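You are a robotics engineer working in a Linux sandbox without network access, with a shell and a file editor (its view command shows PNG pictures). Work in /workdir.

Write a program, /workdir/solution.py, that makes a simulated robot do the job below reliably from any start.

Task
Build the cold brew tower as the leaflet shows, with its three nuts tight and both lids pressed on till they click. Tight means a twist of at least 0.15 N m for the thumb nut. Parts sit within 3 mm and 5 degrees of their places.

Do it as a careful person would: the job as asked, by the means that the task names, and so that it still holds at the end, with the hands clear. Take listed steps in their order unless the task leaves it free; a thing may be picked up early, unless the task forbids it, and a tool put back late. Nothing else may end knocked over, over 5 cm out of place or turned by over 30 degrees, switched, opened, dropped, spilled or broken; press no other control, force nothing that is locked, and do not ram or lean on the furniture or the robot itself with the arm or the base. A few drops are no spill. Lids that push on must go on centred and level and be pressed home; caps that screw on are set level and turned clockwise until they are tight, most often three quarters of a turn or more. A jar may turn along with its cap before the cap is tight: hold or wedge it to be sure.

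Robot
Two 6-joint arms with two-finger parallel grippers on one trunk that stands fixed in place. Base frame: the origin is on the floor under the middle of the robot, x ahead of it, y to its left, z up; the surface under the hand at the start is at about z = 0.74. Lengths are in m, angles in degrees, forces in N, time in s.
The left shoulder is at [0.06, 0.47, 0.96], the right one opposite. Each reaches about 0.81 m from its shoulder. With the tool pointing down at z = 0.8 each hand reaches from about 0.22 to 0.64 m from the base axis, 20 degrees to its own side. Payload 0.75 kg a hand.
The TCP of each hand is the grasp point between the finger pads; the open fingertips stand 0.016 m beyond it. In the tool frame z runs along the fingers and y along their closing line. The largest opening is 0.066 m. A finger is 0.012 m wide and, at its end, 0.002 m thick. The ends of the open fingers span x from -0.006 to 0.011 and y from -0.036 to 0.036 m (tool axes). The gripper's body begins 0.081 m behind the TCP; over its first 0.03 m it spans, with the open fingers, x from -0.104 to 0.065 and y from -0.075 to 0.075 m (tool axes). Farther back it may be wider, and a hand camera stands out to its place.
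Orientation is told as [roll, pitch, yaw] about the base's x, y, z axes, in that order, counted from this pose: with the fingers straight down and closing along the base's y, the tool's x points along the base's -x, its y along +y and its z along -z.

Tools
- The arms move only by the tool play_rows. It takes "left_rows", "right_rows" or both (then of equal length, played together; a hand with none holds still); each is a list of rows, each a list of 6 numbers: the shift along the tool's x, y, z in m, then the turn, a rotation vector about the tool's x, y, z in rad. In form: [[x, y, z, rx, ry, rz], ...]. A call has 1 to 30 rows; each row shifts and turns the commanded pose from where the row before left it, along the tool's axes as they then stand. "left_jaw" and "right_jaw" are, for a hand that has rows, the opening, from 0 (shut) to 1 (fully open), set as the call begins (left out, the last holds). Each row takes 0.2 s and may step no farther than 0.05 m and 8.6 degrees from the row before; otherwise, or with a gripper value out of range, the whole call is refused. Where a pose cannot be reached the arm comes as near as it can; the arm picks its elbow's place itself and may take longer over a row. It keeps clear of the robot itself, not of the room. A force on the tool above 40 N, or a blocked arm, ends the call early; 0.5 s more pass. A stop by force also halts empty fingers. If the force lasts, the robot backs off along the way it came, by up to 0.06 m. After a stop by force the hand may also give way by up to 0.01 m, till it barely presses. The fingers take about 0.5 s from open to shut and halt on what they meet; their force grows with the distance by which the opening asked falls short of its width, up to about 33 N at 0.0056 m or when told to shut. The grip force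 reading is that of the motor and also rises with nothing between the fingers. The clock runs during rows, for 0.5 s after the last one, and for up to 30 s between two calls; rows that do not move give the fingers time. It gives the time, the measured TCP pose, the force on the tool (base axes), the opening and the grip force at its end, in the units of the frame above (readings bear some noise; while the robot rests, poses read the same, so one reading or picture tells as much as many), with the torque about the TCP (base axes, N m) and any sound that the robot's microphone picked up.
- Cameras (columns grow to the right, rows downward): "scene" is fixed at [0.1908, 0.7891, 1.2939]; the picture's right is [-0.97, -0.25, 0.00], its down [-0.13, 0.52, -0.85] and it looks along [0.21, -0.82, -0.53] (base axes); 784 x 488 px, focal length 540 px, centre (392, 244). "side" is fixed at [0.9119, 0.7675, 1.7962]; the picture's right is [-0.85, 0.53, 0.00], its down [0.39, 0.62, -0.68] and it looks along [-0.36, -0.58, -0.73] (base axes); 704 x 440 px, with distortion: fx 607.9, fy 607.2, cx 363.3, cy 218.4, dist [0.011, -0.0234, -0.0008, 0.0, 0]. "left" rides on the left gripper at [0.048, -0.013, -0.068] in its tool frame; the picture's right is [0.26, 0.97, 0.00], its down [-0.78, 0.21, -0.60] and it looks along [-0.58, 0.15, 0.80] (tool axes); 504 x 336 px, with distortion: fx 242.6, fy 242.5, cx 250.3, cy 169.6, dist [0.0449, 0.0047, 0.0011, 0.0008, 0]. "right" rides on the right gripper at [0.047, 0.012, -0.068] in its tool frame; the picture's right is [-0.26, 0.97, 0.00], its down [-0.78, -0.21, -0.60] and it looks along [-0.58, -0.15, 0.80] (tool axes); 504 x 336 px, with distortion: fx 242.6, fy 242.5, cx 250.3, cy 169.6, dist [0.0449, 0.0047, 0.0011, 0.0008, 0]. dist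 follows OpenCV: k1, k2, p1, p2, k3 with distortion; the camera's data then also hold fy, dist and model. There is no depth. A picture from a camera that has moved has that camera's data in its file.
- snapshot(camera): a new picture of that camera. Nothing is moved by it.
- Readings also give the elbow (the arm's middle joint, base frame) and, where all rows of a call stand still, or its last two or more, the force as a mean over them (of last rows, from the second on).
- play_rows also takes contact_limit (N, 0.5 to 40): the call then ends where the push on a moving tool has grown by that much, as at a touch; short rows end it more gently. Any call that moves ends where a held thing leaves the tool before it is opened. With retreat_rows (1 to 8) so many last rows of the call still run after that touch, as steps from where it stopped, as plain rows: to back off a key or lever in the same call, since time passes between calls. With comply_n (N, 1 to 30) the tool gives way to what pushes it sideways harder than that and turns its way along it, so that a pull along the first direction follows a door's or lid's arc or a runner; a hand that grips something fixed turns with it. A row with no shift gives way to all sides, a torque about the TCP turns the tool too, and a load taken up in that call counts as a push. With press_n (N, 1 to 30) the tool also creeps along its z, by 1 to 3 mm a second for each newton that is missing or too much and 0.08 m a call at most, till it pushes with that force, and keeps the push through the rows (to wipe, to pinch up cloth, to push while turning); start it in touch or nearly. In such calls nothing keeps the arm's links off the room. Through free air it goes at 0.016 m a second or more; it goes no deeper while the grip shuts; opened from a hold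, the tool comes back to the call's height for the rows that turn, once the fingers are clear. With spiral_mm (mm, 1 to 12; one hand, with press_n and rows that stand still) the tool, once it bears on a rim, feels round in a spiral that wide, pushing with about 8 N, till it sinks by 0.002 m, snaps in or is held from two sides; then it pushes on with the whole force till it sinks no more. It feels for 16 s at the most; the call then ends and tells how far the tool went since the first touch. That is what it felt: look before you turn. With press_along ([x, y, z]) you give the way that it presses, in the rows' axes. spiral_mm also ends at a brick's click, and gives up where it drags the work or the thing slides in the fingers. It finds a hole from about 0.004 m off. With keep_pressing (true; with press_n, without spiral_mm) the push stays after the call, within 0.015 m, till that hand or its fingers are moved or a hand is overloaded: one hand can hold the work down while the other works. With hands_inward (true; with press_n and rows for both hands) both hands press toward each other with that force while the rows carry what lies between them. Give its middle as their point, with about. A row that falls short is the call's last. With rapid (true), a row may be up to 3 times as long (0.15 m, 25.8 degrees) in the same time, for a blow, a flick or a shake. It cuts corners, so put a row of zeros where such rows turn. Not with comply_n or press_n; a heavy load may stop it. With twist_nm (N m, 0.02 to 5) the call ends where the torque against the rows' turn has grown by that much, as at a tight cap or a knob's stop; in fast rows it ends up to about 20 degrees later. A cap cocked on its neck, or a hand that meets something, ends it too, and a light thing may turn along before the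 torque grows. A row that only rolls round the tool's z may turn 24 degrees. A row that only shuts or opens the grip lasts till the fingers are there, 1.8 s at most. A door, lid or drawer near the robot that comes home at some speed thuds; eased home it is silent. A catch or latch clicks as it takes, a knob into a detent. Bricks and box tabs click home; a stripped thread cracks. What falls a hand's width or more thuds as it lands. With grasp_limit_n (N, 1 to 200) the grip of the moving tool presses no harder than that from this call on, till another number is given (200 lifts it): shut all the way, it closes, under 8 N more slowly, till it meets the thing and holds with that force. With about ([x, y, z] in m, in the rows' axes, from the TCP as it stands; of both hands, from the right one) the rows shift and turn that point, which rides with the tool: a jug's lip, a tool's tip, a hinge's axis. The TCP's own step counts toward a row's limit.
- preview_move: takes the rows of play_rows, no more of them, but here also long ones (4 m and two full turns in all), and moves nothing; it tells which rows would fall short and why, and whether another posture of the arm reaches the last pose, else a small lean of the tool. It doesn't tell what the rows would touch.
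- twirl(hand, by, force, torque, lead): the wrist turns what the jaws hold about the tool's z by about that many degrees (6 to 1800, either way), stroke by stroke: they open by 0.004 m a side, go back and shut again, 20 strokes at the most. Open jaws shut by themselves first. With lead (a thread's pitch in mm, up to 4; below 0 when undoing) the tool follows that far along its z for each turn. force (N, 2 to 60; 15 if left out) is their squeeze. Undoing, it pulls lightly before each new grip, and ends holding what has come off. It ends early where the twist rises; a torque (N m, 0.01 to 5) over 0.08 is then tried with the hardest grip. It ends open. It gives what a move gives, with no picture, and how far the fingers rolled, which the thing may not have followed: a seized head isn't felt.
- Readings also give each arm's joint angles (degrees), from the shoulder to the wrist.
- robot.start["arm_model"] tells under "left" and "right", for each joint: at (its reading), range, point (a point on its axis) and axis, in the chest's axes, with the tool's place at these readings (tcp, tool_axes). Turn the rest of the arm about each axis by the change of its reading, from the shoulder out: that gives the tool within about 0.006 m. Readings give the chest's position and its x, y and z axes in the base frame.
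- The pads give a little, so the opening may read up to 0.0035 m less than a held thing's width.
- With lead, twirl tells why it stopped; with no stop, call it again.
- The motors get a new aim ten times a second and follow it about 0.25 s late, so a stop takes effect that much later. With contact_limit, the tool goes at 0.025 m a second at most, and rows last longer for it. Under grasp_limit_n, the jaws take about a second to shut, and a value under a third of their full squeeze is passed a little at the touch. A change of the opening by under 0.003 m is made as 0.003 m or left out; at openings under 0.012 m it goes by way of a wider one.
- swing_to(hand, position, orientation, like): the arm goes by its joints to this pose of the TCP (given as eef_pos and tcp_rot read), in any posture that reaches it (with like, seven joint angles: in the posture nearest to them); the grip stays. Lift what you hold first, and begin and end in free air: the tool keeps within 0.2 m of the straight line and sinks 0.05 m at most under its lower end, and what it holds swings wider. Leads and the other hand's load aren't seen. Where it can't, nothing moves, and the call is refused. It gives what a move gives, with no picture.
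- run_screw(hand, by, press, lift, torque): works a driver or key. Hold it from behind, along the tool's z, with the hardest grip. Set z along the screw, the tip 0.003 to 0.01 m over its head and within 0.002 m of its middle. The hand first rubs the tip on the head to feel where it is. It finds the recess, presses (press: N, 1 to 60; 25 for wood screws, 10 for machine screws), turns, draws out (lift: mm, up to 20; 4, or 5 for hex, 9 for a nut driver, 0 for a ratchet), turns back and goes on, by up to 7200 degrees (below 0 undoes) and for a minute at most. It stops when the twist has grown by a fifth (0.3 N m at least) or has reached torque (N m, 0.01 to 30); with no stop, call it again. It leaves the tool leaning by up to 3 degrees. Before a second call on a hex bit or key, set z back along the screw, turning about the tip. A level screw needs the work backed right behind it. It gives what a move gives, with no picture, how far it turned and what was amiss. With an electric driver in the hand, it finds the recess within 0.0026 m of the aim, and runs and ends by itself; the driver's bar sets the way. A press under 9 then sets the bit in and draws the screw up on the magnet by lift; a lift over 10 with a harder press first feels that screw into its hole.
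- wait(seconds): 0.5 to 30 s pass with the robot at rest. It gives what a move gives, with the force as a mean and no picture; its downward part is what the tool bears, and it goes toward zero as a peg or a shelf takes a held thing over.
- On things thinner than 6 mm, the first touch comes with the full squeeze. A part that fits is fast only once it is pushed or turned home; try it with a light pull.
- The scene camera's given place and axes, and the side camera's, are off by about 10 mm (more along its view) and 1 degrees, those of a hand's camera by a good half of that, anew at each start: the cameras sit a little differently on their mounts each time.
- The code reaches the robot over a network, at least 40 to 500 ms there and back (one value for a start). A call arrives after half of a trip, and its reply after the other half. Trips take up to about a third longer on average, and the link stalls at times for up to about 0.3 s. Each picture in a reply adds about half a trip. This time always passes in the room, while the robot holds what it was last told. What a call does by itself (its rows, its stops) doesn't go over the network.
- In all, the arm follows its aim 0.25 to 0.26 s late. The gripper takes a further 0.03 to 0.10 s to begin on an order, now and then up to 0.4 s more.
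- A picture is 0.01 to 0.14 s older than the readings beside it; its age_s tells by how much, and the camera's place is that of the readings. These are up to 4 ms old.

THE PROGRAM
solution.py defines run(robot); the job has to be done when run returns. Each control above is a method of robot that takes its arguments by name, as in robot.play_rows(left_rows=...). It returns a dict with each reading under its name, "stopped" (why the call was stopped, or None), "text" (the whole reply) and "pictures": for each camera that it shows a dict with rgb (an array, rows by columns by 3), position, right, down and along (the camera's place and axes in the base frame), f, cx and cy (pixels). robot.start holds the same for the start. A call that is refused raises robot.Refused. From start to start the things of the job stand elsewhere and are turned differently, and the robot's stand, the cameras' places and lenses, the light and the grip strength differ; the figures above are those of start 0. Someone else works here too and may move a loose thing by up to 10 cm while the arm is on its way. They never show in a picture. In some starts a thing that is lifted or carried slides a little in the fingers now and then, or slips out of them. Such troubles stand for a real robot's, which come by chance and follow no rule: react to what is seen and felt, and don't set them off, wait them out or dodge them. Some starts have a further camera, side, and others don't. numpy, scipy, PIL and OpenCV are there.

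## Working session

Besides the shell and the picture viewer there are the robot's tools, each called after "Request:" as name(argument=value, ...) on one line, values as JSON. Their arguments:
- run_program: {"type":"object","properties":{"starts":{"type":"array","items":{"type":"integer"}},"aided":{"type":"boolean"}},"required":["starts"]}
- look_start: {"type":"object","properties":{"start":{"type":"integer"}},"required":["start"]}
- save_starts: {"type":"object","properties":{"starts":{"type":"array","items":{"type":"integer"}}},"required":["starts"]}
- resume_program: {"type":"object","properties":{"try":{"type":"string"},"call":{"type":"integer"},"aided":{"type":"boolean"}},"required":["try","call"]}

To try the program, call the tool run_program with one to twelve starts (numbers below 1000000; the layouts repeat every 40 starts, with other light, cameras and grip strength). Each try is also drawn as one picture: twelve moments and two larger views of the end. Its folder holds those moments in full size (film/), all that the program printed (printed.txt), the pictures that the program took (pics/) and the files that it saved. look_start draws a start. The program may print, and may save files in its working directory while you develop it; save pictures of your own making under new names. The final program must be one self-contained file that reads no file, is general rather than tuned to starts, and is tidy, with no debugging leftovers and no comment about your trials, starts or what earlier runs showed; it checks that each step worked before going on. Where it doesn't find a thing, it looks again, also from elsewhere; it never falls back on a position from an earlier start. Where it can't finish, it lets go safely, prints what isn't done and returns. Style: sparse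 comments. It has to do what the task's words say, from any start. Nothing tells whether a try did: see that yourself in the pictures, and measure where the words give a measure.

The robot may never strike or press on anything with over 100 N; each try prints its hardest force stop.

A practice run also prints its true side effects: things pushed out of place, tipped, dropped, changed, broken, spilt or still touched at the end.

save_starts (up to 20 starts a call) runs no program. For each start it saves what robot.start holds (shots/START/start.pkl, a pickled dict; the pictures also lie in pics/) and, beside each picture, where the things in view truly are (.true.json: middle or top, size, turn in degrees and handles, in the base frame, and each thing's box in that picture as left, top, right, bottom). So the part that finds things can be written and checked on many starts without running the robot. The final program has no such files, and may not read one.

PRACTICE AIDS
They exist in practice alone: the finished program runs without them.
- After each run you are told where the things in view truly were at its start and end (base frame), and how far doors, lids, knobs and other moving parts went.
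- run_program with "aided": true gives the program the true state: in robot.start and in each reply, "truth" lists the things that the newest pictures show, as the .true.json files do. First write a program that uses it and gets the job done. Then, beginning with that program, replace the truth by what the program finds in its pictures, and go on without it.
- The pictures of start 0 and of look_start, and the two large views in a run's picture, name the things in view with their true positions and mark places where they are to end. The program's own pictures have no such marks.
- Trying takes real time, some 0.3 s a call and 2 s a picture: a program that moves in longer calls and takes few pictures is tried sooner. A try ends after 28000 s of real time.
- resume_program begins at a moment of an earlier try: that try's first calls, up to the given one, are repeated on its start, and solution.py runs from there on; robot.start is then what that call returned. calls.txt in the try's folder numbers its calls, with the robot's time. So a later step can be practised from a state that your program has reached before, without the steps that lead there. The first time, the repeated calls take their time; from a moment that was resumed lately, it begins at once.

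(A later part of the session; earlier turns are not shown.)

```bash
cd /workdir; cat src/f_fit.py src/g_find.py
```

```text
# ---------------------------------------------------------------- fitting shapes to pictures

def behind_rings(eye, points, rings, slack):
    """Which points the rings, grown by slack, hide from an eye; all in the rings' frame."""
    ray = (points - eye)[:, None]
    start = eye[:2] - rings[:, :2]
    inner, outer, low, high = (rings[:, 2:] + np.array([-1, 1, -1, 1]) * slack).T
    rise = np.where(np.abs(ray[..., 2]) < 1e-9, 1e-9, ray[..., 2])
    first, last = np.clip(np.sort([(low - eye[2]) / rise, (high - eye[2]) / rise], 0), 0, 1)
    flat = ray[..., :2]
    nearest = np.clip(-(flat * start).sum(-1) / ((flat * flat).sum(-1) + 1e-12), first, last)
    at_first, at_last, at_nearest = (norm(start + t[..., None] * flat) for t in (first, last, nearest))
    return ((last > first) & (at_nearest < outer) & ((np.maximum(at_first, at_last) > inner) | (rings[:, 2] == 0))).any(1)


def behind_hands(view, points):
    hidden = np.zeros(len(points), bool)
    for arm in (view.arm, view.arm.partner):
        back = inverse(view.tools[arm.hand] @ frame(None, arm.fingers))
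        eye, ends = carry(back, view.eye), carry(back, points)
        for planes in hand_planes(arm.hand, round(view.widths[arm.hand] / MM))[:2 if arm is view.arm else None]:
            outside = planes[:, :3] @ eye + planes[:, 3] - 0.7 * MM
            closing = (ends - eye) @ planes[:, :3].T
            t = -outside / np.where(np.abs(closing) < 1e-12, 1e-12, closing)
            hidden |= np.where(closing < 0, t, 0).max(1) < np.minimum(np.where(closing >= 0, t, 1).min(1), 1)
    return hidden


def in_sight(view, points, things, own=None):
    pixels = view.project(points)
    seen = ((pixels > 4) & (pixels < np.array(view.rgb.shape[1::-1]) - 5)).all(1) & ~behind_hands(view, points)
    for thing in things:
        if not thing.shape.glass and seen.any():
            back = inverse(thing.seen_in(view))
            seen[seen] = ~behind_rings(carry(back, view.eye), carry(back, points[seen]), thing.shape.opaque,
                                       -0.25 * MM if thing is own else 0.3 * MM)
    return seen


def outline(thing, view, things):
    """Points of a thing's edges that a view shows, and the edges' directions, in the thing's frame."""
    pose, points, along = thing.seen_in(view), [np.zeros((0, 3))], [np.zeros((0, 3))]
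    eye = carry(inverse(pose), view.eye)
    for x, y, radius, z in thing.shape.rims:
        step = 4 * norm(eye - [x, y, z]) / view.focal[0]
        angles = np.linspace(0, 2 * np.pi, int(np.clip(2 * np.pi * radius / step, 12, 120)), endpoint=False)
        out = np.column_stack([np.cos(angles), np.sin(angles), 0 * angles])
        points.append([x, y, z] + radius * out)
        along.append(np.cross(UP, out))
    for x, y, radius, low, high in thing.shape.walls:
        away = eye[:2] - [x, y]
        if norm(away) > 1.2 * radius:
            step = 4 * norm(eye - [x, y, (low + high) / 2]) ** 2 / norm(away) / view.focal[0]
            levels = spaced(low + MM, high - MM, min(step, max((high - low) / 8, MM)))[:, None] * UP
            for side in (-1, 1):
                points.append([x, y, 0] + radius * heading(bearing(away) + side * np.arccos(radius / norm(away))) + levels)
                along.append(0 * levels + UP)
    points, along = np.vstack(points), np.vstack(along)
    seen = in_sight(view, carry(pose, points), {thing, *things} - thing.covers, thing)
    return points[seen], along[seen]


def edge_points(thing, view, things):
    """For each edge point: its pixel, the edge's direction, a step across it, and the steps per twist of the thing."""
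    points, along = outline(thing, view, things)
    pose = thing.seen_in(view)
    nudges = [along] + [0 * points + axis for axis in np.eye(3)]
    pixels = view.project(carry(pose, points))
    tangent, *shifts = (view.project(carry(pose, points + 1e-5 * nudge)) - pixels for nudge in nudges)
    tangent = unit(tangent)
    normal = tangent[:, ::-1] * [1, -1]
    grain = np.maximum(0.14 / norm(carry(pose, points) - view.eye), 1)[:, None]
    slope = np.column_stack([(shift * normal).sum(1) for shift in shifts]) / 1e-5 / grain
    return pixels, tangent, grain * normal, np.hstack([slope, np.cross(points, slope)])


def edge_profiles(thing, view, things, reach):
    """For each edge point: the contrast across the edge, every half step, and the steps per twist of the thing."""
    pixels, tangent, across, slopes = edge_points(thing, view, things)
    if not len(pixels):
        return np.zeros((0, 4 * reach + 1)), slopes
    line = pixels[:, None] + across[:, None] * np.arange(-reach - 6, reach + 6.1, 0.5)[:, None]
    colours = sum(view.sample(view.tones, line + k * tangent[:, None], cv2.INTER_CUBIC) for k in (-1.3, 0, 1.3)) / 3
    change = (ndimage.gaussian_filter1d(colours, 1.1, axis=1, order=1) ** 2).sum(2)
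    contrast = 2 * np.sqrt(ndimage.gaussian_filter1d(change, 2.2 if thing.shape.glass else 0.6, axis=1))
    contrast = contrast / (contrast + 12)
    contrast = contrast - 0.7 * ndimage.gaussian_filter1d(contrast, 7, axis=1)
    if thing.name in YELLOW:
        logs = np.log(np.maximum(colours, 0) + 5) / GAMMA - np.log(view.arm.white)
        yellow = ndimage.maximum_filter1d(ndimage.gaussian_filter1d(logs[..., 1] - logs[..., 2], 1.1, axis=1), 11, axis=1)
        contrast = contrast * np.clip((yellow / YELLOW[thing.name] - 0.35) / 0.3, 0.1, 1)
    return contrast[:, 12:-12], slopes


def read_off(profiles, shifts):
    index = np.clip(np.rint(2 * shifts).astype(int) + profiles.shape[1] // 2, 0, profiles.shape[1] - 1)
    return profiles[np.arange(len(profiles)), index]


def best_step(profiles, slopes, used):
    """Searches steps of about unit size, ever more narrowly, for the one that puts most edges on contrast."""
    rng, size = np.random.default_rng(0), len(used)
    guesses = np.vstack([np.zeros(size), rng.normal(size=(1500, size))])
    stride = np.linalg.cholesky(np.linalg.inv(slopes.T @ slopes / len(slopes) + np.eye(size)))
    for blur in (1.6, 1.0, 0.6, 0.4):
        soft = ndimage.gaussian_filter1d(profiles, 2 * blur, axis=1)
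        soft[:, [0, -1]] = soft.mean()
        scores = read_off(soft, guesses @ slopes.T).mean(1) - 0.0015 * norm(guesses + used) ** 2
        best = guesses[np.argsort(-scores)[:30]]
        guesses = np.vstack([best, (best + rng.normal(size=(25, 30, size)) @ stride.T * blur * 0.6).reshape(-1, size)])
    return best[0]


def nearest_peaks(profiles):
    """Offset in pixels and height of the contrast's peak that best explains each edge point."""
    offsets = (np.arange(profiles.shape[1]) - profiles.shape[1] // 2) / 2
    before, here, after = profiles[:, :-2], profiles[:, 1:-1], profiles[:, 2:]
    heights = np.where((here > before) & (here >= after), np.maximum(here, 0), 0)
    pick = np.arange(len(here)), (heights * np.exp(-0.5 * (offsets[1:-1] / 1.3) ** 2)).argmax(1)
    bend = np.minimum(before[pick] + after[pick] - 2 * here[pick], -1e-6)
    return offsets[1:-1][pick[1]] + np.clip((before[pick] - after[pick]) / (4 * bend), -0.3, 0.3), heights[pick]


def remember(members):
    """A function that brings things and views back to where they are now."""
    states = [(member, dict(vars(member))) for member in members]
    return lambda: [vars(member).update(state) for member, state in states]


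class Play:
    """How far things or views may be off together: twists in the axes of an anchor.

    spread holds their standard deviations, or is a matrix whose columns are such twists."""

    def __init__(self, anchor, spread, members=None):
        self.anchor, self.members = anchor, [anchor] if members is None else members
        self.spread, self.used = np.diag(spread) if np.ndim(spread) == 1 else spread, np.zeros(6)

    def effect(self, part, view):
        """The twist of a part, as a view has it, for each unit of a step."""
        t = inverse(part.seen_in(view)) @ self.anchor.seen_in(view)
        sign = (part in self.members) - (view in self.members and part.holder is not view.arm)
        return sign * np.block([[t[:3, :3], skew(t[:3, 3]) @ t[:3, :3]], [np.zeros((3, 3)), t[:3, :3]]]) @ self.spread

    def move(self, step):
        seat, twist, self.used = self.anchor.seat, self.spread @ step, self.used + step
        for member in self.members:
            if isinstance(member, View):
                member.move(twisted(self.anchor.seen_in(member), twist) @ inverse(self.anchor.seen_in(member)))
            else:
                member.seat = twisted(seat, twist) @ inverse(seat) @ member.seat


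def edges(plays, parts, views, things, reach):
    """Profiles of the parts' edge points, their slopes for the plays' steps, and the part and view of each."""
    profiles, slopes, owners = [], [], []
    for (i, part), (k, view) in itertools.product(enumerate(parts), enumerate(views)):
        profile, slope = edge_profiles(part, view, things, reach)
        profiles.append(profile)
        slopes.append(np.hstack([slope @ play.effect(part, view) for play in plays]))
        owners.append(np.tile([i, k], (len(slope), 1)))
    return np.vstack(profiles), np.vstack(slopes), tuple(np.vstack(owners).T)


def advance(plays, step):
    for play, own in zip(plays, step.reshape(-1, 6)):
        play.move(own)


def seek(plays, parts, views, things, scales=(1.0, 0.35)):
    """Uses the plays to bring the parts' edges roughly onto the pictures' contrasts."""
    for scale in scales if views else ():
        slopes = edges(plays, parts, views, things, 1)[1]
        if len(slopes) >= 10:
            reach = int(np.clip(3 * scale * np.percentile(norm(slopes), 90), 3, 45))
            profiles, slopes, _ = edges(plays, parts, views, things, reach)
            advance(plays, scale * best_step(profiles, scale * slopes, scale * np.concatenate([play.used for play in plays])))


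def refine(plays, parts, views, things, worth=1.0):
    """Brings edges onto the contrasts next to them; gives, by part and view, how many were found and how many sought."""
    found, sought = np.zeros((2, len(parts), len(views)))
    for slack in (0.9, 0.6, 0.5):
        profiles, slopes, owners = edges(plays, parts, views, things, 3) if views else ([], [], [])
        if len(slopes) < 10:
            return found, sought
        offsets, heights = nearest_peaks(profiles)
        trust = np.broadcast_to(worth, len(parts))[owners[0]] * np.minimum(heights / 0.2, 1) ** 2
        used, step = np.concatenate([play.used for play in plays]), np.zeros(6 * len(plays))
        for _ in range(5):
            weights = trust / (1 + ((offsets - slopes @ step) / slack) ** 2) ** 2
            step = np.linalg.solve(slopes.T * weights @ slopes + np.eye(len(step)), slopes.T @ (weights * offsets) - used)
        advance(plays, step)
    np.add.at(found, owners, (heights > 0.09) & (np.abs(offsets - slopes @ step) < 0.9))
    np.add.at(sought, owners, 1)
    return found, sought


def fit(thing, views, things, spread):
    """Moves a thing, about as far as spread allows, onto its edges; gives the share of them found, and how many."""
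    plays = [Play(thing, spread)]
    seek(plays, [thing], views, things)
    found, sought = refine(plays, [thing], views, things)
    return found.sum() / max(sought.sum(), 1), found.sum()


# ---------------------------------------------------------------- finding parts

# Rims to look for, as radius and height above the table; a painted circle on the part; and its hue. Lengths in mm.
MARKS = {"base": ([(75, 20)], (42, 20), (0.14, -0.48)),
         "shelf": ([(67.9, 23), (16.9, 23)], (35, 8), (0.14, -0.48)),
         "sleeve": ([(8.8, 100), (4.7, 100)], (7, 95), (0.24, -0.36)),
         "nut": ([(12.3, 17), (10.3, 20)], (7, 17.1), (0.22, -0.82)),
         "coaster": ([(29.2, 17), (26.4, 17)], (15, 10), (0.23, -0.3)),
         "brown lid": ([(25.8, 20), (7.8, 20)], (17, 16), (0.35, -0.4)),
         "pale lid": ([(29.8, 20), (3.2, 20)], (17, 16), (0.07, -0.33)),
         "needle": ([(8, 92), (11, 29)], (4, 89), (0.78, 0)),
         "filter": ([(18.5, 7), (6.3, 63)], (12, 4), (-0.03, 0.05)),
         "beaker": ([(24.2, 63), (25.1, 43), (25.1, 33), (25.1, 23)], (25, 30), (-0.1, -0.04)),
         "cup": ([(22.4, 67), (22.9, 57), (22.5, 23)], (23, 53), (0.13, -0.2)),
         "tank": ([(28, 76), (29, 57), (29, 52), (28, 20)], (29, 56), (-0.22, 0.12))}
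ON_TABLE = np.array([3 * MM, 3 * MM, 2.5 * MM, 0, 0, 0])
CELL = 1.5 * MM


def circle(radius, count):
    return np.array([radius * heading(k * 2 * np.pi / count) for k in range(count)])


def white_of(views):
    pixels = np.vstack([view.rgb[::4, ::4].reshape(-1, 3) for view in views]).astype(float)
    return np.median(pixels[pixels.sum(1) >= np.percentile(pixels.sum(1), 88)], 0)


def colours_at(points, views, things, own=None):
    """Per view and point: brightness and hue (red and blue against green), all as logarithms; nan where hidden."""
    logs = np.array([np.log((view.sample(view.rgb, view.project(points)) + 1.0) / view.arm.white) for view in views])
    logs[~np.array([in_sight(view, points, things, own) for view in views])] = np.nan
    return np.dstack([logs[..., 1], logs[..., ::2] - logs[..., 1:2]])


def unexplained(view, things):
    """The part of a picture that shows neither a hand nor a known thing."""
    pixels = np.dstack(np.meshgrid(*(np.arange(2, size, 4) for size in view.rgb.shape[1::-1])))
    rays = np.pad(view.straightened(pixels), ((0, 0), (0, 1)), constant_values=1)
    mask = np.uint8(~behind_hands(view, carry(view.pose, 0.3 * rays))).reshape(pixels.shape[:2])
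    for thing in things:
        for x, y, _, radius, low, high in thing.shape.rings:
            corners = view.project(carry(thing.seen_in(view), np.vstack([circle(radius, 12) + [x, y, z] for z in (low, high)])))
            if np.ptp(corners, axis=0).max() < 400:
                cv2.fillConvexPoly(mask, cv2.convexHull(np.int32(corners / 4)), 0)
    return cv2.resize(cv2.erode(mask, np.ones((3, 3)), borderValue=0), view.rgb.shape[1::-1]).astype(np.float32)


def level_edges(masks, grid):
    """The edges that the views agree on in a level plane, as complex numbers with twice their direction."""
    total, weights = 0, 3
    for view, mask in masks.items():
        pixels, rays = view.project(grid), view.eye - grid
        weight = view.sample(mask, pixels) * (np.maximum(rays[..., 2], 0) / norm(rays) ** 2) ** 2
        image = view.sample(view.tones, pixels)
        edge = ((cv2.Sobel(image, -1, 1, 0, scale=1 / 8) + 1j * cv2.Sobel(image, -1, 0, 1, scale=1 / 8)) ** 2).sum(2)
        contrast = np.sqrt(np.abs(edge)) + 1e-6
        total, weights = total + weight * edge / (contrast * (contrast + 8)), weights + weight
    return total / weights


def roundness(edges, radius, width):
    steps = np.arange(-int(radius / CELL) - 4, int(radius / CELL) + 5)
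    offset = np.add.outer(1j * steps, steps) * CELL
    weight = np.exp(-0.5 * ((np.abs(offset) - radius) / width) ** 2)
    kernel = weight * np.exp(2j * np.angle(offset)) / weight.sum()
    return cv2.filter2D(edges.real, -1, kernel.real) + cv2.filter2D(edges.imag, -1, kernel.imag)


def nearest_views(thing, views, count=6):
    outside = carry(thing.pose, thing.shape.skin[::3])
    worth = [in_sight(view, outside, []).mean() / norm(view.eye - thing.place) for view in views]
    return [views[i] for i in np.argsort(worth)[::-1][:count] if worth[i] > 0]


def turn_onto_posts(thing, views):
    """Turns the base or a shelf so that its rods or small holes lie where its face is most unlike itself."""
    face = (thing.shape.rings[thing.shape.rings[:, 3] > 0.05, 5].max() + 0.3 * MM) * UP
    colours = colours_at(carry(thing.seat, circle(0.055, 180) + face), views, [])
    unlike = np.minimum(norm(colours - np.nanmedian(colours.reshape(-1, 3), 0)), 0.6).reshape(-1, 60)
    profile = ndimage.gaussian_filter1d(np.nansum(unlike, 0) / (np.isfinite(unlike).sum(0) + 1), 1, mode="wrap")
    thing.seat = thing.seat @ frame(turn(2, 2 * DEG * profile.argmax()))


def likeness(thing, views, things, spread=ON_TABLE):
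    """Fits a thing to the views; tells how well its edges and hue agree with them: about 1 if they do."""
    views = nearest_views(thing, views)
    if not views:
        return 0.0
    share, count = fit(thing, views, things, spread)
    _, (radius, z), hue = MARKS[thing.name]
    colours = colours_at(carry(thing.pose, circle(radius * MM, 16) + z * MM * UP), views, [thing, *things], thing)
    if np.isnan(colours).all() or count < 25:
        return 0.0
    seen = np.nanmedian(colours.reshape(-1, 3), 0)[1:]
    hue = np.multiply(hue, np.clip(seen @ hue / np.dot(hue, hue), 1, 4 if thing.name in ("cup", "tank") else 1))
    off = norm(seen - hue) / (0.15 + 0.2 * norm(hue))
    return share / (0.42 if thing.shape.glass else 0.72) / (1 + off**2 / 2)


def overlap(one, two):
    return norm(one.place[:2] - two.place[:2]) < one.shape.radius + two.shape.radius - 6 * MM


def find(names, views, known, low, high, level=TABLE + 3 * MM):
    """Those of the named parts that the views show between two corners at a level, besides the known ones."""
    grid = np.dstack(np.meshgrid(*(np.arange(a, b, CELL) for a, b in zip(low, high)), [level - 3 * MM]))
    found = []
    for glass in (False, True):
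        wanted = [name for name in names if SHAPES[name].glass == glass]
        masks = {view: unexplained(view, known + found) for view in views if wanted}
        edges_at = functools.cache(lambda z: level_edges(masks, grid + z * MM * UP))
        guesses = []
        for name in dict.fromkeys(wanted):
            score = sum(roundness(edges_at(z), radius * MM, (1.6 if glass else 1.05) * MM) for radius, z in MARKS[name][0])
            peaks = np.argwhere(score == ndimage.maximum_filter(score, 15))
            for row, column in peaks[np.argsort(-score[tuple(peaks.T)])][:wanted.count(name) + (6 if glass else 4)]:
                thing = Thing(name, frame(None, grid[row, column] + {"base": 0, "shelf": 15}.get(name, 3) * MM * UP))
                if name in ("base", "shelf") and nearest_views(thing, views):
                    turn_onto_posts(thing, nearest_views(thing, views))
                spread = ON_TABLE + [0, 0, 0, 0, 0, 3 * DEG * (name in ("base", "shelf"))]
                guesses.append((likeness(thing, views, known + found, spread), thing))
        for score, thing in sorted(guesses, key=lambda guess: -guess[0]):
            if score > 0.55 and thing.name in wanted and not any(overlap(thing, other) for other in known + found):
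                wanted.remove(thing.name)
                found.append(thing)
    return found
```

```bash
cd /workdir; cat src/h_bench.py src/i_grips.py
```

```text
# ---------------------------------------------------------------- the bench

PARKED = {"left": np.radians([12, -22, 105, 0, 85, 0]), "right": np.radians([-12, -22, 105, 0, 85, 0])}
LEAFLET_AHEAD = np.array([0.79, -0.08, 0.87]), unit(np.array([0.87, 0, -0.5]))
KIT = collections.Counter(list(SHAPES) + 5 * ["sleeve"] + ["shelf", "nut", "nut"])
FLOORS = {"base": 0.02, "shelf": 0.008}
UNSEEN = [(0.48, -0.02, 0, 0.27, 0, 0.985), (0.7, 0, 0, 0.75, 0, 0.85)]


class Bench:
    """The arms, what is known of the things before them, and ways of looking."""

    def __init__(self, robot):
        self.arms = self.left, self.right = [Arm(robot, hand) for hand in SHOULDER]
        self.left.partner, self.right.partner = self.right, self.left
        self.leaflet, self.unseen = LEAFLET_AHEAD, UNSEEN
        self.things, self.built = [], []
        self.rng = np.random.default_rng(0)

    def space(self, arm, without=(), **options):
        rings = [ring for thing in self.things if not thing.holder and thing not in without for ring in thing.rings()]
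        return Space(arm, self.unseen + rings, self.leaflet, **options)

    def known(self):
        return [thing for thing in self.things if not thing.astray]

    def travel(self, arm, q, speed=0.18):
        if q is None:
            raise Trouble(f"out of the {arm.hand} arm's reach")
        for corner in self.space(arm).route(arm.q, q)[1:]:
            arm.go(corner, speed)

    def park(self, arm):
        if np.abs(arm.q - PARKED[arm.hand]).max() > 3 * DEG:
            self.travel(arm, PARKED[arm.hand])

    def wake(self):
        for arm in self.arms:
            arm.swing(arm.q - [0, max(0.02, (1.06 - arm.pose[2, 3]) / 0.45), 0, 0, 0, 0])
        for arm in self.arms:
            self.park(arm)

    def calibrate(self):
        views = []
        for attempt in range(3):
            for arm in self.arms:
                for q in telling_poses(arm, self.space(arm), self.leaflet[0], 7 if attempt else 12, self.rng):
                    self.travel(arm, q)
                    views.append(arm.look())
                self.park(arm)
            try:
                self.leaflet = calibrate(self.arms, views, self.leaflet)
                break
            except Trouble:
                if attempt == 2:
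                    raise
        for arm in self.arms:
            own = [view for view in views if view.arm is arm]
            arm.white, arm.fingers = white_of(own), finger_offset(own)

    def survey(self, spots, count, earlier=()):
        """Pictures, from as many sides as may be, of places on the table."""
        known = [thing for thing in self.known() if thing.shape.height > 0.08]

        def gain(view):
            rays = view.eye - spots
            return np.minimum(in_sight(view, spots, known) * np.maximum(rays[:, 2], 0) ** 0.5 / norm(rays) ** 2.5 / 12, 1)

        pool = []
        for arm in self.arms:
            space = self.space(arm, other=False)
            for spot, (swing, slant, distance) in zip(self.rng.choice(spots, 30 * count), self.rng.uniform(
                    [-45, 5, 0.2], [45, 55, 0.45], (30 * count, 3))):
                azimuth = bearing(spot - SHOULDER[arm.hand]) + swing * DEG
                q = joints(arm.hand, sighting(arm, spot, azimuth, slant * DEG, distance, low=5 * DEG))
                if q is not None and leeway(q) > 4 * DEG and q[4] > 12 * DEG and space.clearance(q, False) > 0.03:
                    pool.append((arm, q, gain(arm.glimpse(q))))
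        covered, chosen, views = sum(map(gain, earlier), np.zeros(len(spots))), [], list(earlier)
        while pool and len(chosen) < count:
            arm, q, more = pool.pop(int(np.argmin([np.exp(-covered - more).sum() for _, _, more in pool])))
            covered += more
            chosen.append((arm, q))
            pool = [entry for entry in pool if entry[0] is not arm or np.abs(entry[1] - q).max() > 12 * DEG]
        for arm in self.arms:
            tour = [q for owner, q in chosen if owner is arm]
            if tour:
                self.park(arm.partner)
            while tour:
                self.travel(arm, tour.pop(int(np.argmin([np.abs(q - arm.q).max() for q in tour]))))
                views.append(arm.look())
        return views

    def take_stock(self, centre, reach, count, earlier=()):
        """Looks over the table round a point, for parts that have left their places and for those that are missing."""
        spots = np.array(list(itertools.product(np.arange(0.25, 0.8, 0.04), np.arange(-0.74, 0.66, 0.04), (0.76, 0.82))))
        beside = np.abs(spots[:, 1] - self.leaflet[0][1]) > 0.2
        spots = spots[(((spots - self.leaflet[0]) @ self.leaflet[1] < 0) | beside) & (norm(spots[:, :2] - centre[:2]) < reach)]
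        views = self.survey(spots, count, earlier)
        doubtful = [thing for thing in self.things if thing.astray]
        sure = self.known()
        doubtful += [thing for thing in sure if thing not in self.built and norm(thing.place[:2] - centre[:2]) < reach
                     and likeness(Thing(thing.name, thing.seat), views, set(sure) - {thing}) < 0.5]
        sure = [thing for thing in sure if thing not in doubtful]
        wanted = list((KIT - collections.Counter(thing.name for thing in sure)).elements())
        found = find(wanted, views, sure, spots.min(0)[:2] - 0.04, spots.max(0)[:2] + 0.04)
        for board in self.built:
            lost = list((collections.Counter(wanted) - collections.Counter(thing.name for thing in found)).elements())
            if doubtful and board.name in FLOORS:
                level = board.place[2] + FLOORS[board.name]
                found += find(lost, views, [thing for thing in sure if abs(thing.place[2] - level) < 0.006],
                              board.place[:2] - 0.08, board.place[:2] + 0.08, level)
        say('stock', reach, 'doubt', [t.name for t in doubtful], 'wanted', wanted if sure else '', 'found', [(t.name, (t.place * 1000).round().tolist()) for t in found] if sure else len(found))  #D
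        keep('stock', views[len(earlier):], found or self.things[:1], self); dump_stock(self, views, spots)  #D
        for new in found:
            old = min((thing for thing in doubtful if thing.name == new.name),
                      key=lambda thing: norm(thing.place - new.place), default=None)
            if old:
                doubtful.remove(old)
                old.seat, old.astray = new.seat, False
            else:
                self.things.append(new)
        return views

    def search(self, thing):
        """Finds a part that isn't where it was: first near that place, then all over the table."""
        thing.astray, views = True, []
        for reach, count in ((0.16, 7), (0.25, 8), (2.0, 16)):
            views = self.take_stock(thing.place, reach, count, views)
            if not thing.astray:
                return
        raise Trouble(f"the {thing.name} is nowhere to be seen")

    def missing(self):
        return KIT - collections.Counter(thing.name for thing in self.things)

    def prepare(self):
        """Finds the arms' errors, the parts and the bare mat."""
        views = []
        for count in (18, 10, 10, 10):
            if self.missing():
                views = self.take_stock(self.leaflet[0], 2.0, count, views)
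                self.built = [thing for thing in self.things if thing.name == "base"]
                self.unseen = UNSEEN[len(self.built):]
        if not self.built:
            raise Trouble("the base is nowhere to be seen")
        self.unseen = []
        self.map_mat(views)

    def map_mat(self, views):
        """For points on the table: how far the bare mat reaches round them."""
        base = self.built[0]
        grid = np.dstack(np.meshgrid(np.arange(0.18, 0.7, 0.005), np.arange(-0.4, 0.35, 0.005), [base.place[2]]))
        points = grid.reshape(-1, 3)
        colours = np.ma.median(np.ma.masked_invalid(colours_at(points, views, self.things)), 0)
        distance = norm(points - base.place)
        mat = np.ma.median(colours[(distance > 0.08) & (distance < 0.1)], 0)
        unlike = (norm(np.ma.filled((colours - mat) * [0.25, 1, 1], 0)) > 0.15) & (distance > 0.08)
        unlike = ndimage.binary_opening(unlike.reshape(grid.shape[:2]), np.ones((3, 3)))
        self.mat = points, ndimage.distance_transform_edt(np.pad(~unlike, 1))[1:-1, 1:-1].ravel() * 0.005

    def room_at(self, points, without):
        """How far points on the table are from all that stands about."""
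        rings = [ring for thing in self.things if thing not in without and not thing.holder for ring in thing.rings()]
        return gap_to_rings(points, np.array(rings) * [1, 1, 0, 1, 0, 1] - [0, 0, 1, 0, 0, 0])

    def free_spots(self, radius, without):
        points, bare = self.mat
        points = points[bare > radius]
        return points[self.room_at(points, without) > radius]


# ---------------------------------------------------------------- choosing grips

PAD = np.array([2.5, 0, 10]) * MM
Grip = collections.namedtuple("Grip", "aside height width opening force tilts worth", defaults=[0] * 7)
Way = collections.namedtuple("Way", "mark tool path")


def grips(aside, height, width, opening, force, tilts, worth=1.0):
    """Ways to hold a part: where the pads' middle lies from its axis and above its foot, and the jaws' widths, in mm."""
    return [Grip(side * MM, height * MM, width * MM, opening * MM, force, np.radians(tilts), worth) for side in {aside, -aside}]


GRIPS = {"coaster": grips(0, 12, 58.4, 66, 12, range(30, 56, 5)),
         "beaker": grips(23.5, 56, 3, 16, 15, range(50, 61, 5)) + grips(0, 52, 50, 64, 12, range(70, 81, 5)),
         "brown lid": grips(15.5, 18, 21, 29, 20, range(9, 14)) + grips(0, 15, 51.8, 66, 15, (20, 35, 50)),
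         "cup": grips(0, 57, 46, 60, 12, range(60, 81, 5)) + grips(21.5, 60, 3, 16, 15, range(50, 61, 5)),
         "filter": grips(0, 57, 12.6, 30, 15, range(20, 71, 10)),
         "sleeve": grips(0, 84, 18, 36, 20, range(35, 76, 10)),
         "shelf": (grips(42, 4, 52, 66, 200, (5, 15, 25)) + grips(42, 4, 52, 66, 200, (35, 40), 0.8)
                   + grips(42, 8.5, 52, 66, 200, (10, 25, 40), 0.4)),
         "nut": grips(0, 10.2, 25, 42, 15, range(0, 51, 10)),
         "tank": grips(0, 60, 58, 66, 12, range(20, 66, 10)),
         "pale lid": grips(0, 15, 59.8, 66, 20, range(15, 56, 10)),
         "needle": grips(0, 86, 16, 34, 15, range(20, 71, 10))}


def seat_in(arm, grip, tilt, pad=PAD):
    """The pose in the tool of a part that is held upright."""
    axes = aim(0.0, tilt)
    return inverse(frame(axes, [0, grip.aside, grip.height] - axes @ (pad + arm.fingers)))


def lowest(arm, tool, opening):
    return carry(tool, arm.points(True, opening, False))[:, 2].min()


def comfort(path):
    """About 1 for a path that stays well off the joints' ends, the stretched elbow and the straight wrist."""
    bent = np.abs(path[:, 4]).min() * (np.ptp(np.sign(path[:, 4])) == 0)
    return min(leeway(path) / (10 * DEG), (bent - 8 * DEG) / (12 * DEG), (path[:, 2].min() - LOWEST[2]) / (18 * DEG))


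def way_down(space, tool, rise):
    """The tool's way straight down to a pose; its mark is above 0 where it will do and about 1 where it is good."""
    path = trace(space.hand, shifted(tool, spaced(rise, 0, 0.06)[:, None] * UP))
    if path is None or comfort(path) < 0:
        return Way(-9.0, tool, None)
    ease = min(comfort(path), 1.5)
    room = min(space.clearance(q) for q in path[::-1][:3]) / (9 * MM)
    mark = min(ease, room, 1) * (1 + 0.1 * (ease + min(room, 2) - np.abs(path[:, 3]).max() / 2))
    snagged = any(np.less(apart(tool, snag), [0.03, 35 * DEG]).all() for snag in space.snags)
    return Way(mark * (0.6 if snagged else 1), tool, path)


def best_way(space, pose, seat, rise, threefold=False):
    """The best way down to a part that is to sit so in the tool, over the turns that leave the part the same."""
    def best(turns):
        ways = [way_down(space, tool, rise) for tool in pose @ frame(turn(2, np.radians(turns))) @ inverse(seat)]
        return max(zip(ways, turns), key=lambda pair: pair[0].mark)

    way, angle = best(range(0, 360, 120 if threefold else 6))
    return way if threefold or not -0.3 < way.mark < 1 else best(range(angle - 4, angle + 5))[0]


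def aligned(tool, load, target):
    """The pose near the tool's in which it holds its load at the target."""
    spin = bearing((inverse(target) @ tool @ load.seat)[:, 0])
    return target @ frame(turn(2, spin - wrap(spin, 120 * DEG) * (load.name == "shelf"))) @ inverse(load.seat)


def in_hand(thing):
    """The twists by which a held thing may differ from what is known."""
    back = inverse(thing.seat)
    shifts, turns = back[:3, :3] * [1.5 * MM, MM, 1.5 * MM], back[:3, :3] * [1.2 * DEG, 3 * DEG, 1.2 * DEG]
    return np.block([[shifts, np.cross(carry(back, PAD), turns.T).T], [np.zeros((3, 3)), turns]])
```

```bash
cd /workdir; cat src/j_hands.py
```

```text
# ---------------------------------------------------------------- handling parts

STANDING = np.array([2.5 * MM, 2.5 * MM, 1.5 * MM, 0, 0, 3 * DEG])
LEANING = np.array([0, 0, 0, 2 * DEG, 2 * DEG, 0])
BETWEEN_ARMS = np.repeat([2.5 * MM, 0.35 * DEG], 3)
PER_VIEW = np.repeat([1.2 * MM, 0.2 * DEG], 3)
SLIDES = [(0, 1), (0, 2.5), (12 * DEG, 1.5), (-12 * DEG, 1.5), (26 * DEG, 1.5), (-26 * DEG, 1.5), (0, 5)]


def surface(thing):
    return thing.outside[::1 + len(thing.shape.skin) // 30]


def lean(pose):
    return np.arccos(np.clip(pose[2, 2], -1, 1))


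def share_of(found, sought):
    return found.sum() / max(sought.sum(), 1)


def at_rest(thing):
    return STANDING + LEANING * (thing.name == "needle" or lean(thing.pose) > DEG)


class Hands(Bench):
    """Looking closely, taking parts up and setting them down."""

    def viewpoints(self, arm, centre, count, slants, distances, gain, shun=()):
        """One or two postures whose views together leave least doubt; gain gives a view's information matrix."""
        space, pool = self.space(arm), []
        for azimuth, slant, distance in itertools.product(range(0, 360, 15), slants, distances):
            q = joints(arm.hand, sighting(arm, centre, azimuth * DEG, slant * DEG, distance, low=self.rng.uniform(12, 21) * DEG))
            fresh = q is not None and all(np.abs(q - other).max() > 14 * DEG for other in shun)
            if fresh and comfort(q[None]) > 0.3 and space.clearance(q, False) > 0.022:
                pool.append((q, gain(arm.glimpse(q))))
        if not pool:
            return []
        postures, gains = map(np.array, zip(*pool))
        picks = np.array(list(itertools.combinations(range(len(pool)), min(count, len(pool)))))
        doubt = np.trace(np.linalg.inv(gains[picks].sum(1) + np.eye(gains.shape[1])), axis1=1, axis2=2) + 0.03
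        effort = np.abs(postures[picks] - arm.q).max(2).mean(1) + np.ptp(postures[picks], axis=1).max(1)

        @functools.cache
        def reachable(index):
            try:
                return bool(space.route(arm.q, postures[index], 0))
            except Trouble:
                return False

        order = np.argsort(doubt * (1 + 0.1 * effort) * self.rng.uniform(1, 1.1, len(picks)))
        say('viewpoints', len(pool), 'doubt', round(doubt[order[0]], 3), 'best', round(doubt.min(), 3)) if gains.shape[1] > 3 else 0  #D
        return next((list(postures[pick]) for pick in picks[order] if all(map(reachable, pick))), [])

    def views_from(self, arm, postures):
        views = []
        for q in sorted(postures, key=lambda q: np.abs(q - arm.q).max()):
            if np.abs(q - arm.q).max() > 1.5 * DEG:
                self.travel(arm, q)
            else:
                arm.wait(0.8)
            views.append(arm.look())
        return views

    def watch(self, arm, thing, count, slants):
        """Views that tell where a thing is."""
        probes, others = surface(thing), set(self.known()) - {thing}

        def gain(view):
            ray = probes.mean(0) - view.eye
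            return in_sight(view, probes, others).mean() ** 2 * (np.eye(3) - np.outer(unit(ray), unit(ray))) / (ray @ ray)

        arm.open_wide()
        distances = 0.11 + thing.shape.height / 2 + thing.shape.radius + np.array([0.02, 0.06, 0.12, 0.2])
        return self.views_from(arm, self.viewpoints(arm, probes.mean(0), count, slants, distances, gain))

    def nearest_arm(self, place):
        return min(self.arms, key=lambda arm: norm(place - SHOULDER[arm.hand]))

    def in_tower(self, place):
        return norm(place[:2] - self.built[0].place[:2]) < 0.09

    def inspect(self, thing):
        """Close views of a loose part, which is searched for if it has moved."""
        for _ in range(3):
            if thing.astray:
                self.search(thing)
            arm = self.nearest_arm(thing.place)
            self.park(arm.partner)
            steep = not (thing.shape.glass or self.in_tower(thing.place))
            if not self.in_tower(thing.place):
                self.unseen = [(*thing.place[:2], 0, 0.1, 0, thing.top - 0.015)]
            views = self.watch(arm, thing, 2, (25, 40, 55) if steep else (45, 60, 70))
            self.unseen, was = [], thing.seat
            score = likeness(thing, views, self.things, at_rest(thing))
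            say('inspect', thing.name, round(score, 2), (thing.place - was[:3, 3]) * 1000, thing.place * 1000); keep('inspect', views, [thing], self)  #D
            if score > 0.6:
                return views
            thing.seat, thing.astray = was, True
        raise Trouble(f"the {thing.name} can't be made out")

    def rise_over(self, place):
        """How far a part has to be lifted from a place to be clear of what is round it."""
        if not self.in_tower(place):
            return 0.07
        return max(part.top for part in self.built) + 0.014 - place[2]

    def plan(self, arm, thing, target):
        """The grip with which an arm best takes a part and brings it to a target: mark, grip and way down to the part."""
        best, shelf = (0.0, None, None), thing.name == "shelf"
        bottom = thing.outside[:, 2].min()
        floor = bottom - 0.01 * (bottom > self.built[0].place[2] + 0.011)
        for grip in GRIPS[thing.name]:
            here = self.space(arm, [thing], width=self.opening(thing, grip), other=False)
            there = self.space(arm, [thing], width=min(grip.opening, grip.width + 7 * MM), other=False)
            for tilt, spin in itertools.product(grip.tilts, range(0, 120, 5 if shelf else 120)):
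                seat = seat_in(arm, grip, tilt) @ frame(turn(2, spin * DEG))
                put = best_way(there, target, seat, self.rise_over(target[:3, 3]), shelf)
                worth = put.mark * grip.worth
                if worth > best[0]:
                    take = best_way(here, thing.pose, seat, self.rise_over(thing.place), shelf)
                    mark = min(worth, 0.8 * take.mark + 0.2 * worth, 1.25 * take.mark)
                    if mark > best[0] and lowest(arm, take.tool, grip.opening) > floor:
                        best = mark, grip, take
        return best

    def opening(self, thing, grip):
        return min(grip.opening, grip.width + 9 * MM) if self.in_tower(thing.place) else grip.opening

    def reach_for(self, arm, thing, seat, views):
        """Puts the open fingers round a part, after a last look from just above it; tells whether they got down."""
        rise = thing.top - carry(thing.pose @ inverse(seat), PAD)[2] + 0.02
        arm.line(shifted(thing.pose @ inverse(seat), rise * UP))
        view, was = arm.look(), thing.seat
        share, count = fit(thing, [view], self.things, at_rest(thing))
        score = likeness(thing, [view, *views], self.things, 0.5 * at_rest(thing))
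        say('last look', round(share, 2), count, round(score, 2), (thing.place - was[:3, 3]) * 1000); keep('last', [view], [thing], self)  #D
        if share < (0.2 if thing.shape.glass else 0.35) or score < 0.5:
            thing.seat = was
            raise Trouble(f"the {thing.name} has moved")
        goal = thing.pose @ inverse(seat)
        arm.settle(shifted(goal, (rise - 0.009) * UP), 0.7 * MM, 4, PAD)
        arm.line(goal, 0.04)
        for _ in range(3):
            miss = carry(arm.pose, PAD) - carry(goal, PAD)
            say('reach', miss * 1000, arm.force)  #D
            blocked = miss[2] > 1.8 * MM and arm.force[2] > 7
            if blocked or norm(miss * [1, 1, 0.7]) < 1.2 * MM:
                break
            arm.settle(goal, 0.0, 1)
        return not blocked

    def take(self, arm, thing, grip, way, views):
        """Grips a part and lifts it."""
        seat, opening, lift = inverse(way.tool) @ thing.pose, self.opening(thing, grip), self.rise_over(thing.place)
        self.park(arm.partner)
        arm.jaws(opening)
        self.travel(arm, way.path[0])
        caught = self.reach_for(arm, thing, seat, views) or self.reach_for(arm, thing, seat, [])
        if caught:
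            arm.jaws(0, grip.force)
            say('grip', round(arm.width * 1000, 1), (carry(arm.pose, PAD) - carry(thing.pose @ inverse(seat), PAD)) * 1000)  #D
            caught = max(grip.width - 4.5 * MM, 0.7 * MM) < arm.width < grip.width + 3.5 * MM
        if not caught:
            arm.snags.append(arm.pose)
            arm.jaws(opening)
            raise Trouble(f"the {thing.name} wasn't caught")
        if thing.name == "shelf" and not self.in_tower(thing.place):
            thing.home = thing.place
        thing.seat = inverse(arm.pose) @ thing.pose
        thing.seat[1, 3] = (thing.seat[1, 3] + seat[1, 3]) / 2
        thing.holder, arm.load, arm.grip = arm, thing, grip
        arm.line(shifted(arm.pose, lift * UP), 0.06)
        self.regard(arm, arm.look())

    def regard(self, arm, own, others=()):
        """Measures how a part sits in the hand and moves the other arm's views onto it; gives the plays used, if it succeeds."""
        load, views, fits = arm.load, [own, *others], []
        undo, usual = remember([load, *others]), 0.5 if load.shape.glass else 0.85
        was = load.seat  #D
        for pitch, scale in SLIDES:
            load.seat = frame(turn(1, pitch), PAD) @ shifted(load.seat, -PAD)
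            plays = [Play(load, scale * in_hand(load)), Play(load, BETWEEN_ARMS, others)]
            seek(plays[:1], [load], [own], self.things)
            if others:
                seek([Play(load, in_hand(load) * [0, 0, 0, 0.7, 1.6, 0.7]), plays[1]], [load], others, self.things)
                seek(plays[:1], [load], [own], self.things, [0.3 / scale])
            for view in others:
                plays.append(Play(load, PER_VIEW, [view]))
                seek(plays[-1:], [load], [view], self.things, [0.8])
            found, sought = refine(plays, [load], views, self.things)
            marks = (found[0] / usual + 5) / (sought[0] + 5)
            cost = 0.004 * sum(norm(play.used) ** 2 for play in plays) + 0.02 * scale + 0.15 * abs(pitch)
            fits.append((marks.mean() - cost, marks.min(), plays, remember([load, *others])))
            undo()
            if marks.min() > 0.85:
                break
        _, worst, plays, redo = max(fits, key=lambda entry: entry[0])
        if worst > 0.55:
            redo()
        d = inverse(was) @ load.seat; say('in hand', len(fits), np.array([f[0] for f in fits]), round(worst, 2), sought[0], 'pad', (carry(inverse(d), carry(inverse(was), PAD)) - carry(inverse(was), PAD)) * -1000, 'foot', d[:3, 3] * 1000, np.degrees(to_rotvec(load.seat[:3, :3] @ was[:3, :3].T)), round(arm.width * 1000, 1), 'arms', plays[1].used[:3] * 2.5); others or keep('hand', views, [load], self)  #D
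        return plays if worst > 0.55 else []

    def way_in(self, arm, target, tool=None):
        """The way down that brings the load to a target: the best one, or the one near a pose of the tool."""
        load, rise = arm.load, self.rise_over(target[:3, 3])
        space = self.space(arm, width=min(arm.grip.opening, arm.width + 7 * MM), load=False, other=False)
        if tool is None:
            return best_way(space, target, load.seat, rise, load.name == "shelf")
        return way_down(space, aligned(tool, load, target), rise)

    def let_go(self, arm, back=()):
        """Opens the fingers a little and draws them straight up and off the part."""
        load, pose = arm.load, arm.load.pose
        arm.unload(pose)
        arm.jaws(min(arm.grip.opening, arm.width + 9 * MM))
        if len(back):
            arm.follow(back)
        arm.line(shifted(arm.pose, 0.012 * UP), 0.04)
        clear = max(load.top, load.place[2] + self.rise_over(load.place) - 0.014) + 0.028
        arm.line(shifted(arm.pose, max(clear - arm.pose[2, 3], 0.01) * UP))
        arm.ahead = []

    def places_for(self, thing):
        """Free places where a part may be set down, some way apart, the nearest first."""
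        spots, places = self.free_spots(thing.shape.radius + 0.02, [thing]), []
        for spot in spots[np.argsort(norm(spots - thing.place))]:
            if all(norm(spot - place) > 0.03 for place in places):
                places.append(spot)
        return places[:16]

    def set_down(self, arm, places):
        load = arm.load
        turns = range(0, 120, 10 if load.name == "shelf" else 120)
        for least, place in itertools.product((0.6, 0.2), places):
            way = max((self.way_in(arm, frame(turn(2, angle * DEG), place)) for angle in turns), key=lambda way: way.mark)
            if way.mark > least:
                target = way.tool @ load.seat
                self.travel(arm, way.path[0])
                others = self.watch(arm.partner, load, 1, (60, 75))
                self.regard(arm, arm.look(), others)
                arm.line(shifted(aligned(way.tool, load, target), 0.008 * UP))
                arm.line(shifted(aligned(way.tool, load, target), -1.5 * MM * UP), 0.025)
                self.let_go(arm)
                load.seat = frame(target[:3, :3], [*load.place[:2], place[2]])
                say('set down', load.name, load.place * 1000)  #D
                return
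        raise Trouble(f"no place to set the {load.name} down")

    def best_plan(self, thing, target):
        return max(((*self.plan(arm, thing, target), arm) for arm in self.arms), key=lambda plan: plan[0])

    def relay(self, thing, target, views):
        """Moves a part to a place from where it can be brought to its target."""
        was, options = thing.seat, []
        for place in self.places_for(thing):
            thing.seat = frame(turn(2, bearing(was[:, 0])), place)
            onward, middle, thing.seat = self.best_plan(thing, target)[0], thing.seat, was
            if onward > 0.25:
                mark, *plan = self.best_plan(thing, middle)
                options.append((min(mark, onward), place, plan))
                if sum(option[0] > 0.4 for option in options) > 1:
                    break
        mark, place, plan = max(options, key=lambda option: option[0], default=(0, None, None))
        say('relay', thing.name, mark, place)  #D
        if mark < 0.25:
            raise Trouble(f"no grip for the {thing.name}")
        grip, way, arm = plan
        self.take(arm, thing, grip, way, views)
        self.set_down(arm, [place, *self.places_for(thing)])

    def loose(self, name):
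        return [thing for thing in self.things if thing.name == name and thing not in self.built]

    def fetch(self, name, target):
        """Takes a loose part up so that it can be brought to a target; gives the arm that holds it."""
        for thing in self.loose(name):
            if thing.holder:
                return thing.holder
        for _ in range(3):
            if not self.loose(name):
                self.take_stock(target[:3, 3], 2.0, 18)
            loose = self.loose(name)
            for thing in sorted(loose, key=lambda thing: norm(thing.place - target[:3, 3]) - thing.astray):
                views = self.inspect(thing)
                mark, grip, way, arm = self.best_plan(thing, target)
                say('plan', name, arm.hand, round(mark, 2), grip and (round(grip.aside, 4), round(np.degrees(np.arccos(-way.tool[2, 2]))), np.degrees(way.path[-1]).round()))  #D
                if mark > 0.25:
                    self.take(arm, thing, grip, way, views)
                    return arm
            if loose:
                self.relay(thing, target, views)
        raise Trouble(f"no {name} can be had")

    def back_out(self, arm):
        """Leaves a place that was entered from the side."""
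        if arm.way_out is not None:
            arm.line(arm.pose @ frame(None, arm.way_out), 0.05)
            arm.way_out = None

    def get_clear(self, arm):
        """Draws an arm out of a tight place, and up as far as it must or can."""
        arm.ahead, arm.bias = [], np.zeros(6)
        self.back_out(arm)
        pose, path = arm.pose, [arm.q]
        low = arm.load.place if arm.load else pose[:3, 3] - 0.016 * UP
        for height in np.arange(0.005, self.rise_over(low) if self.in_tower(low) else 0.86 - pose[2, 3], 0.005):
            q = joints(arm.hand, shifted(pose, height * UP), path[-1])
            if q is None or leeway(q) < min(leeway(path[0]), 0) - DEG:
                break
            path.append(q)
        if len(path) > 1:
            arm.follow(path[1:], 0.05)
```

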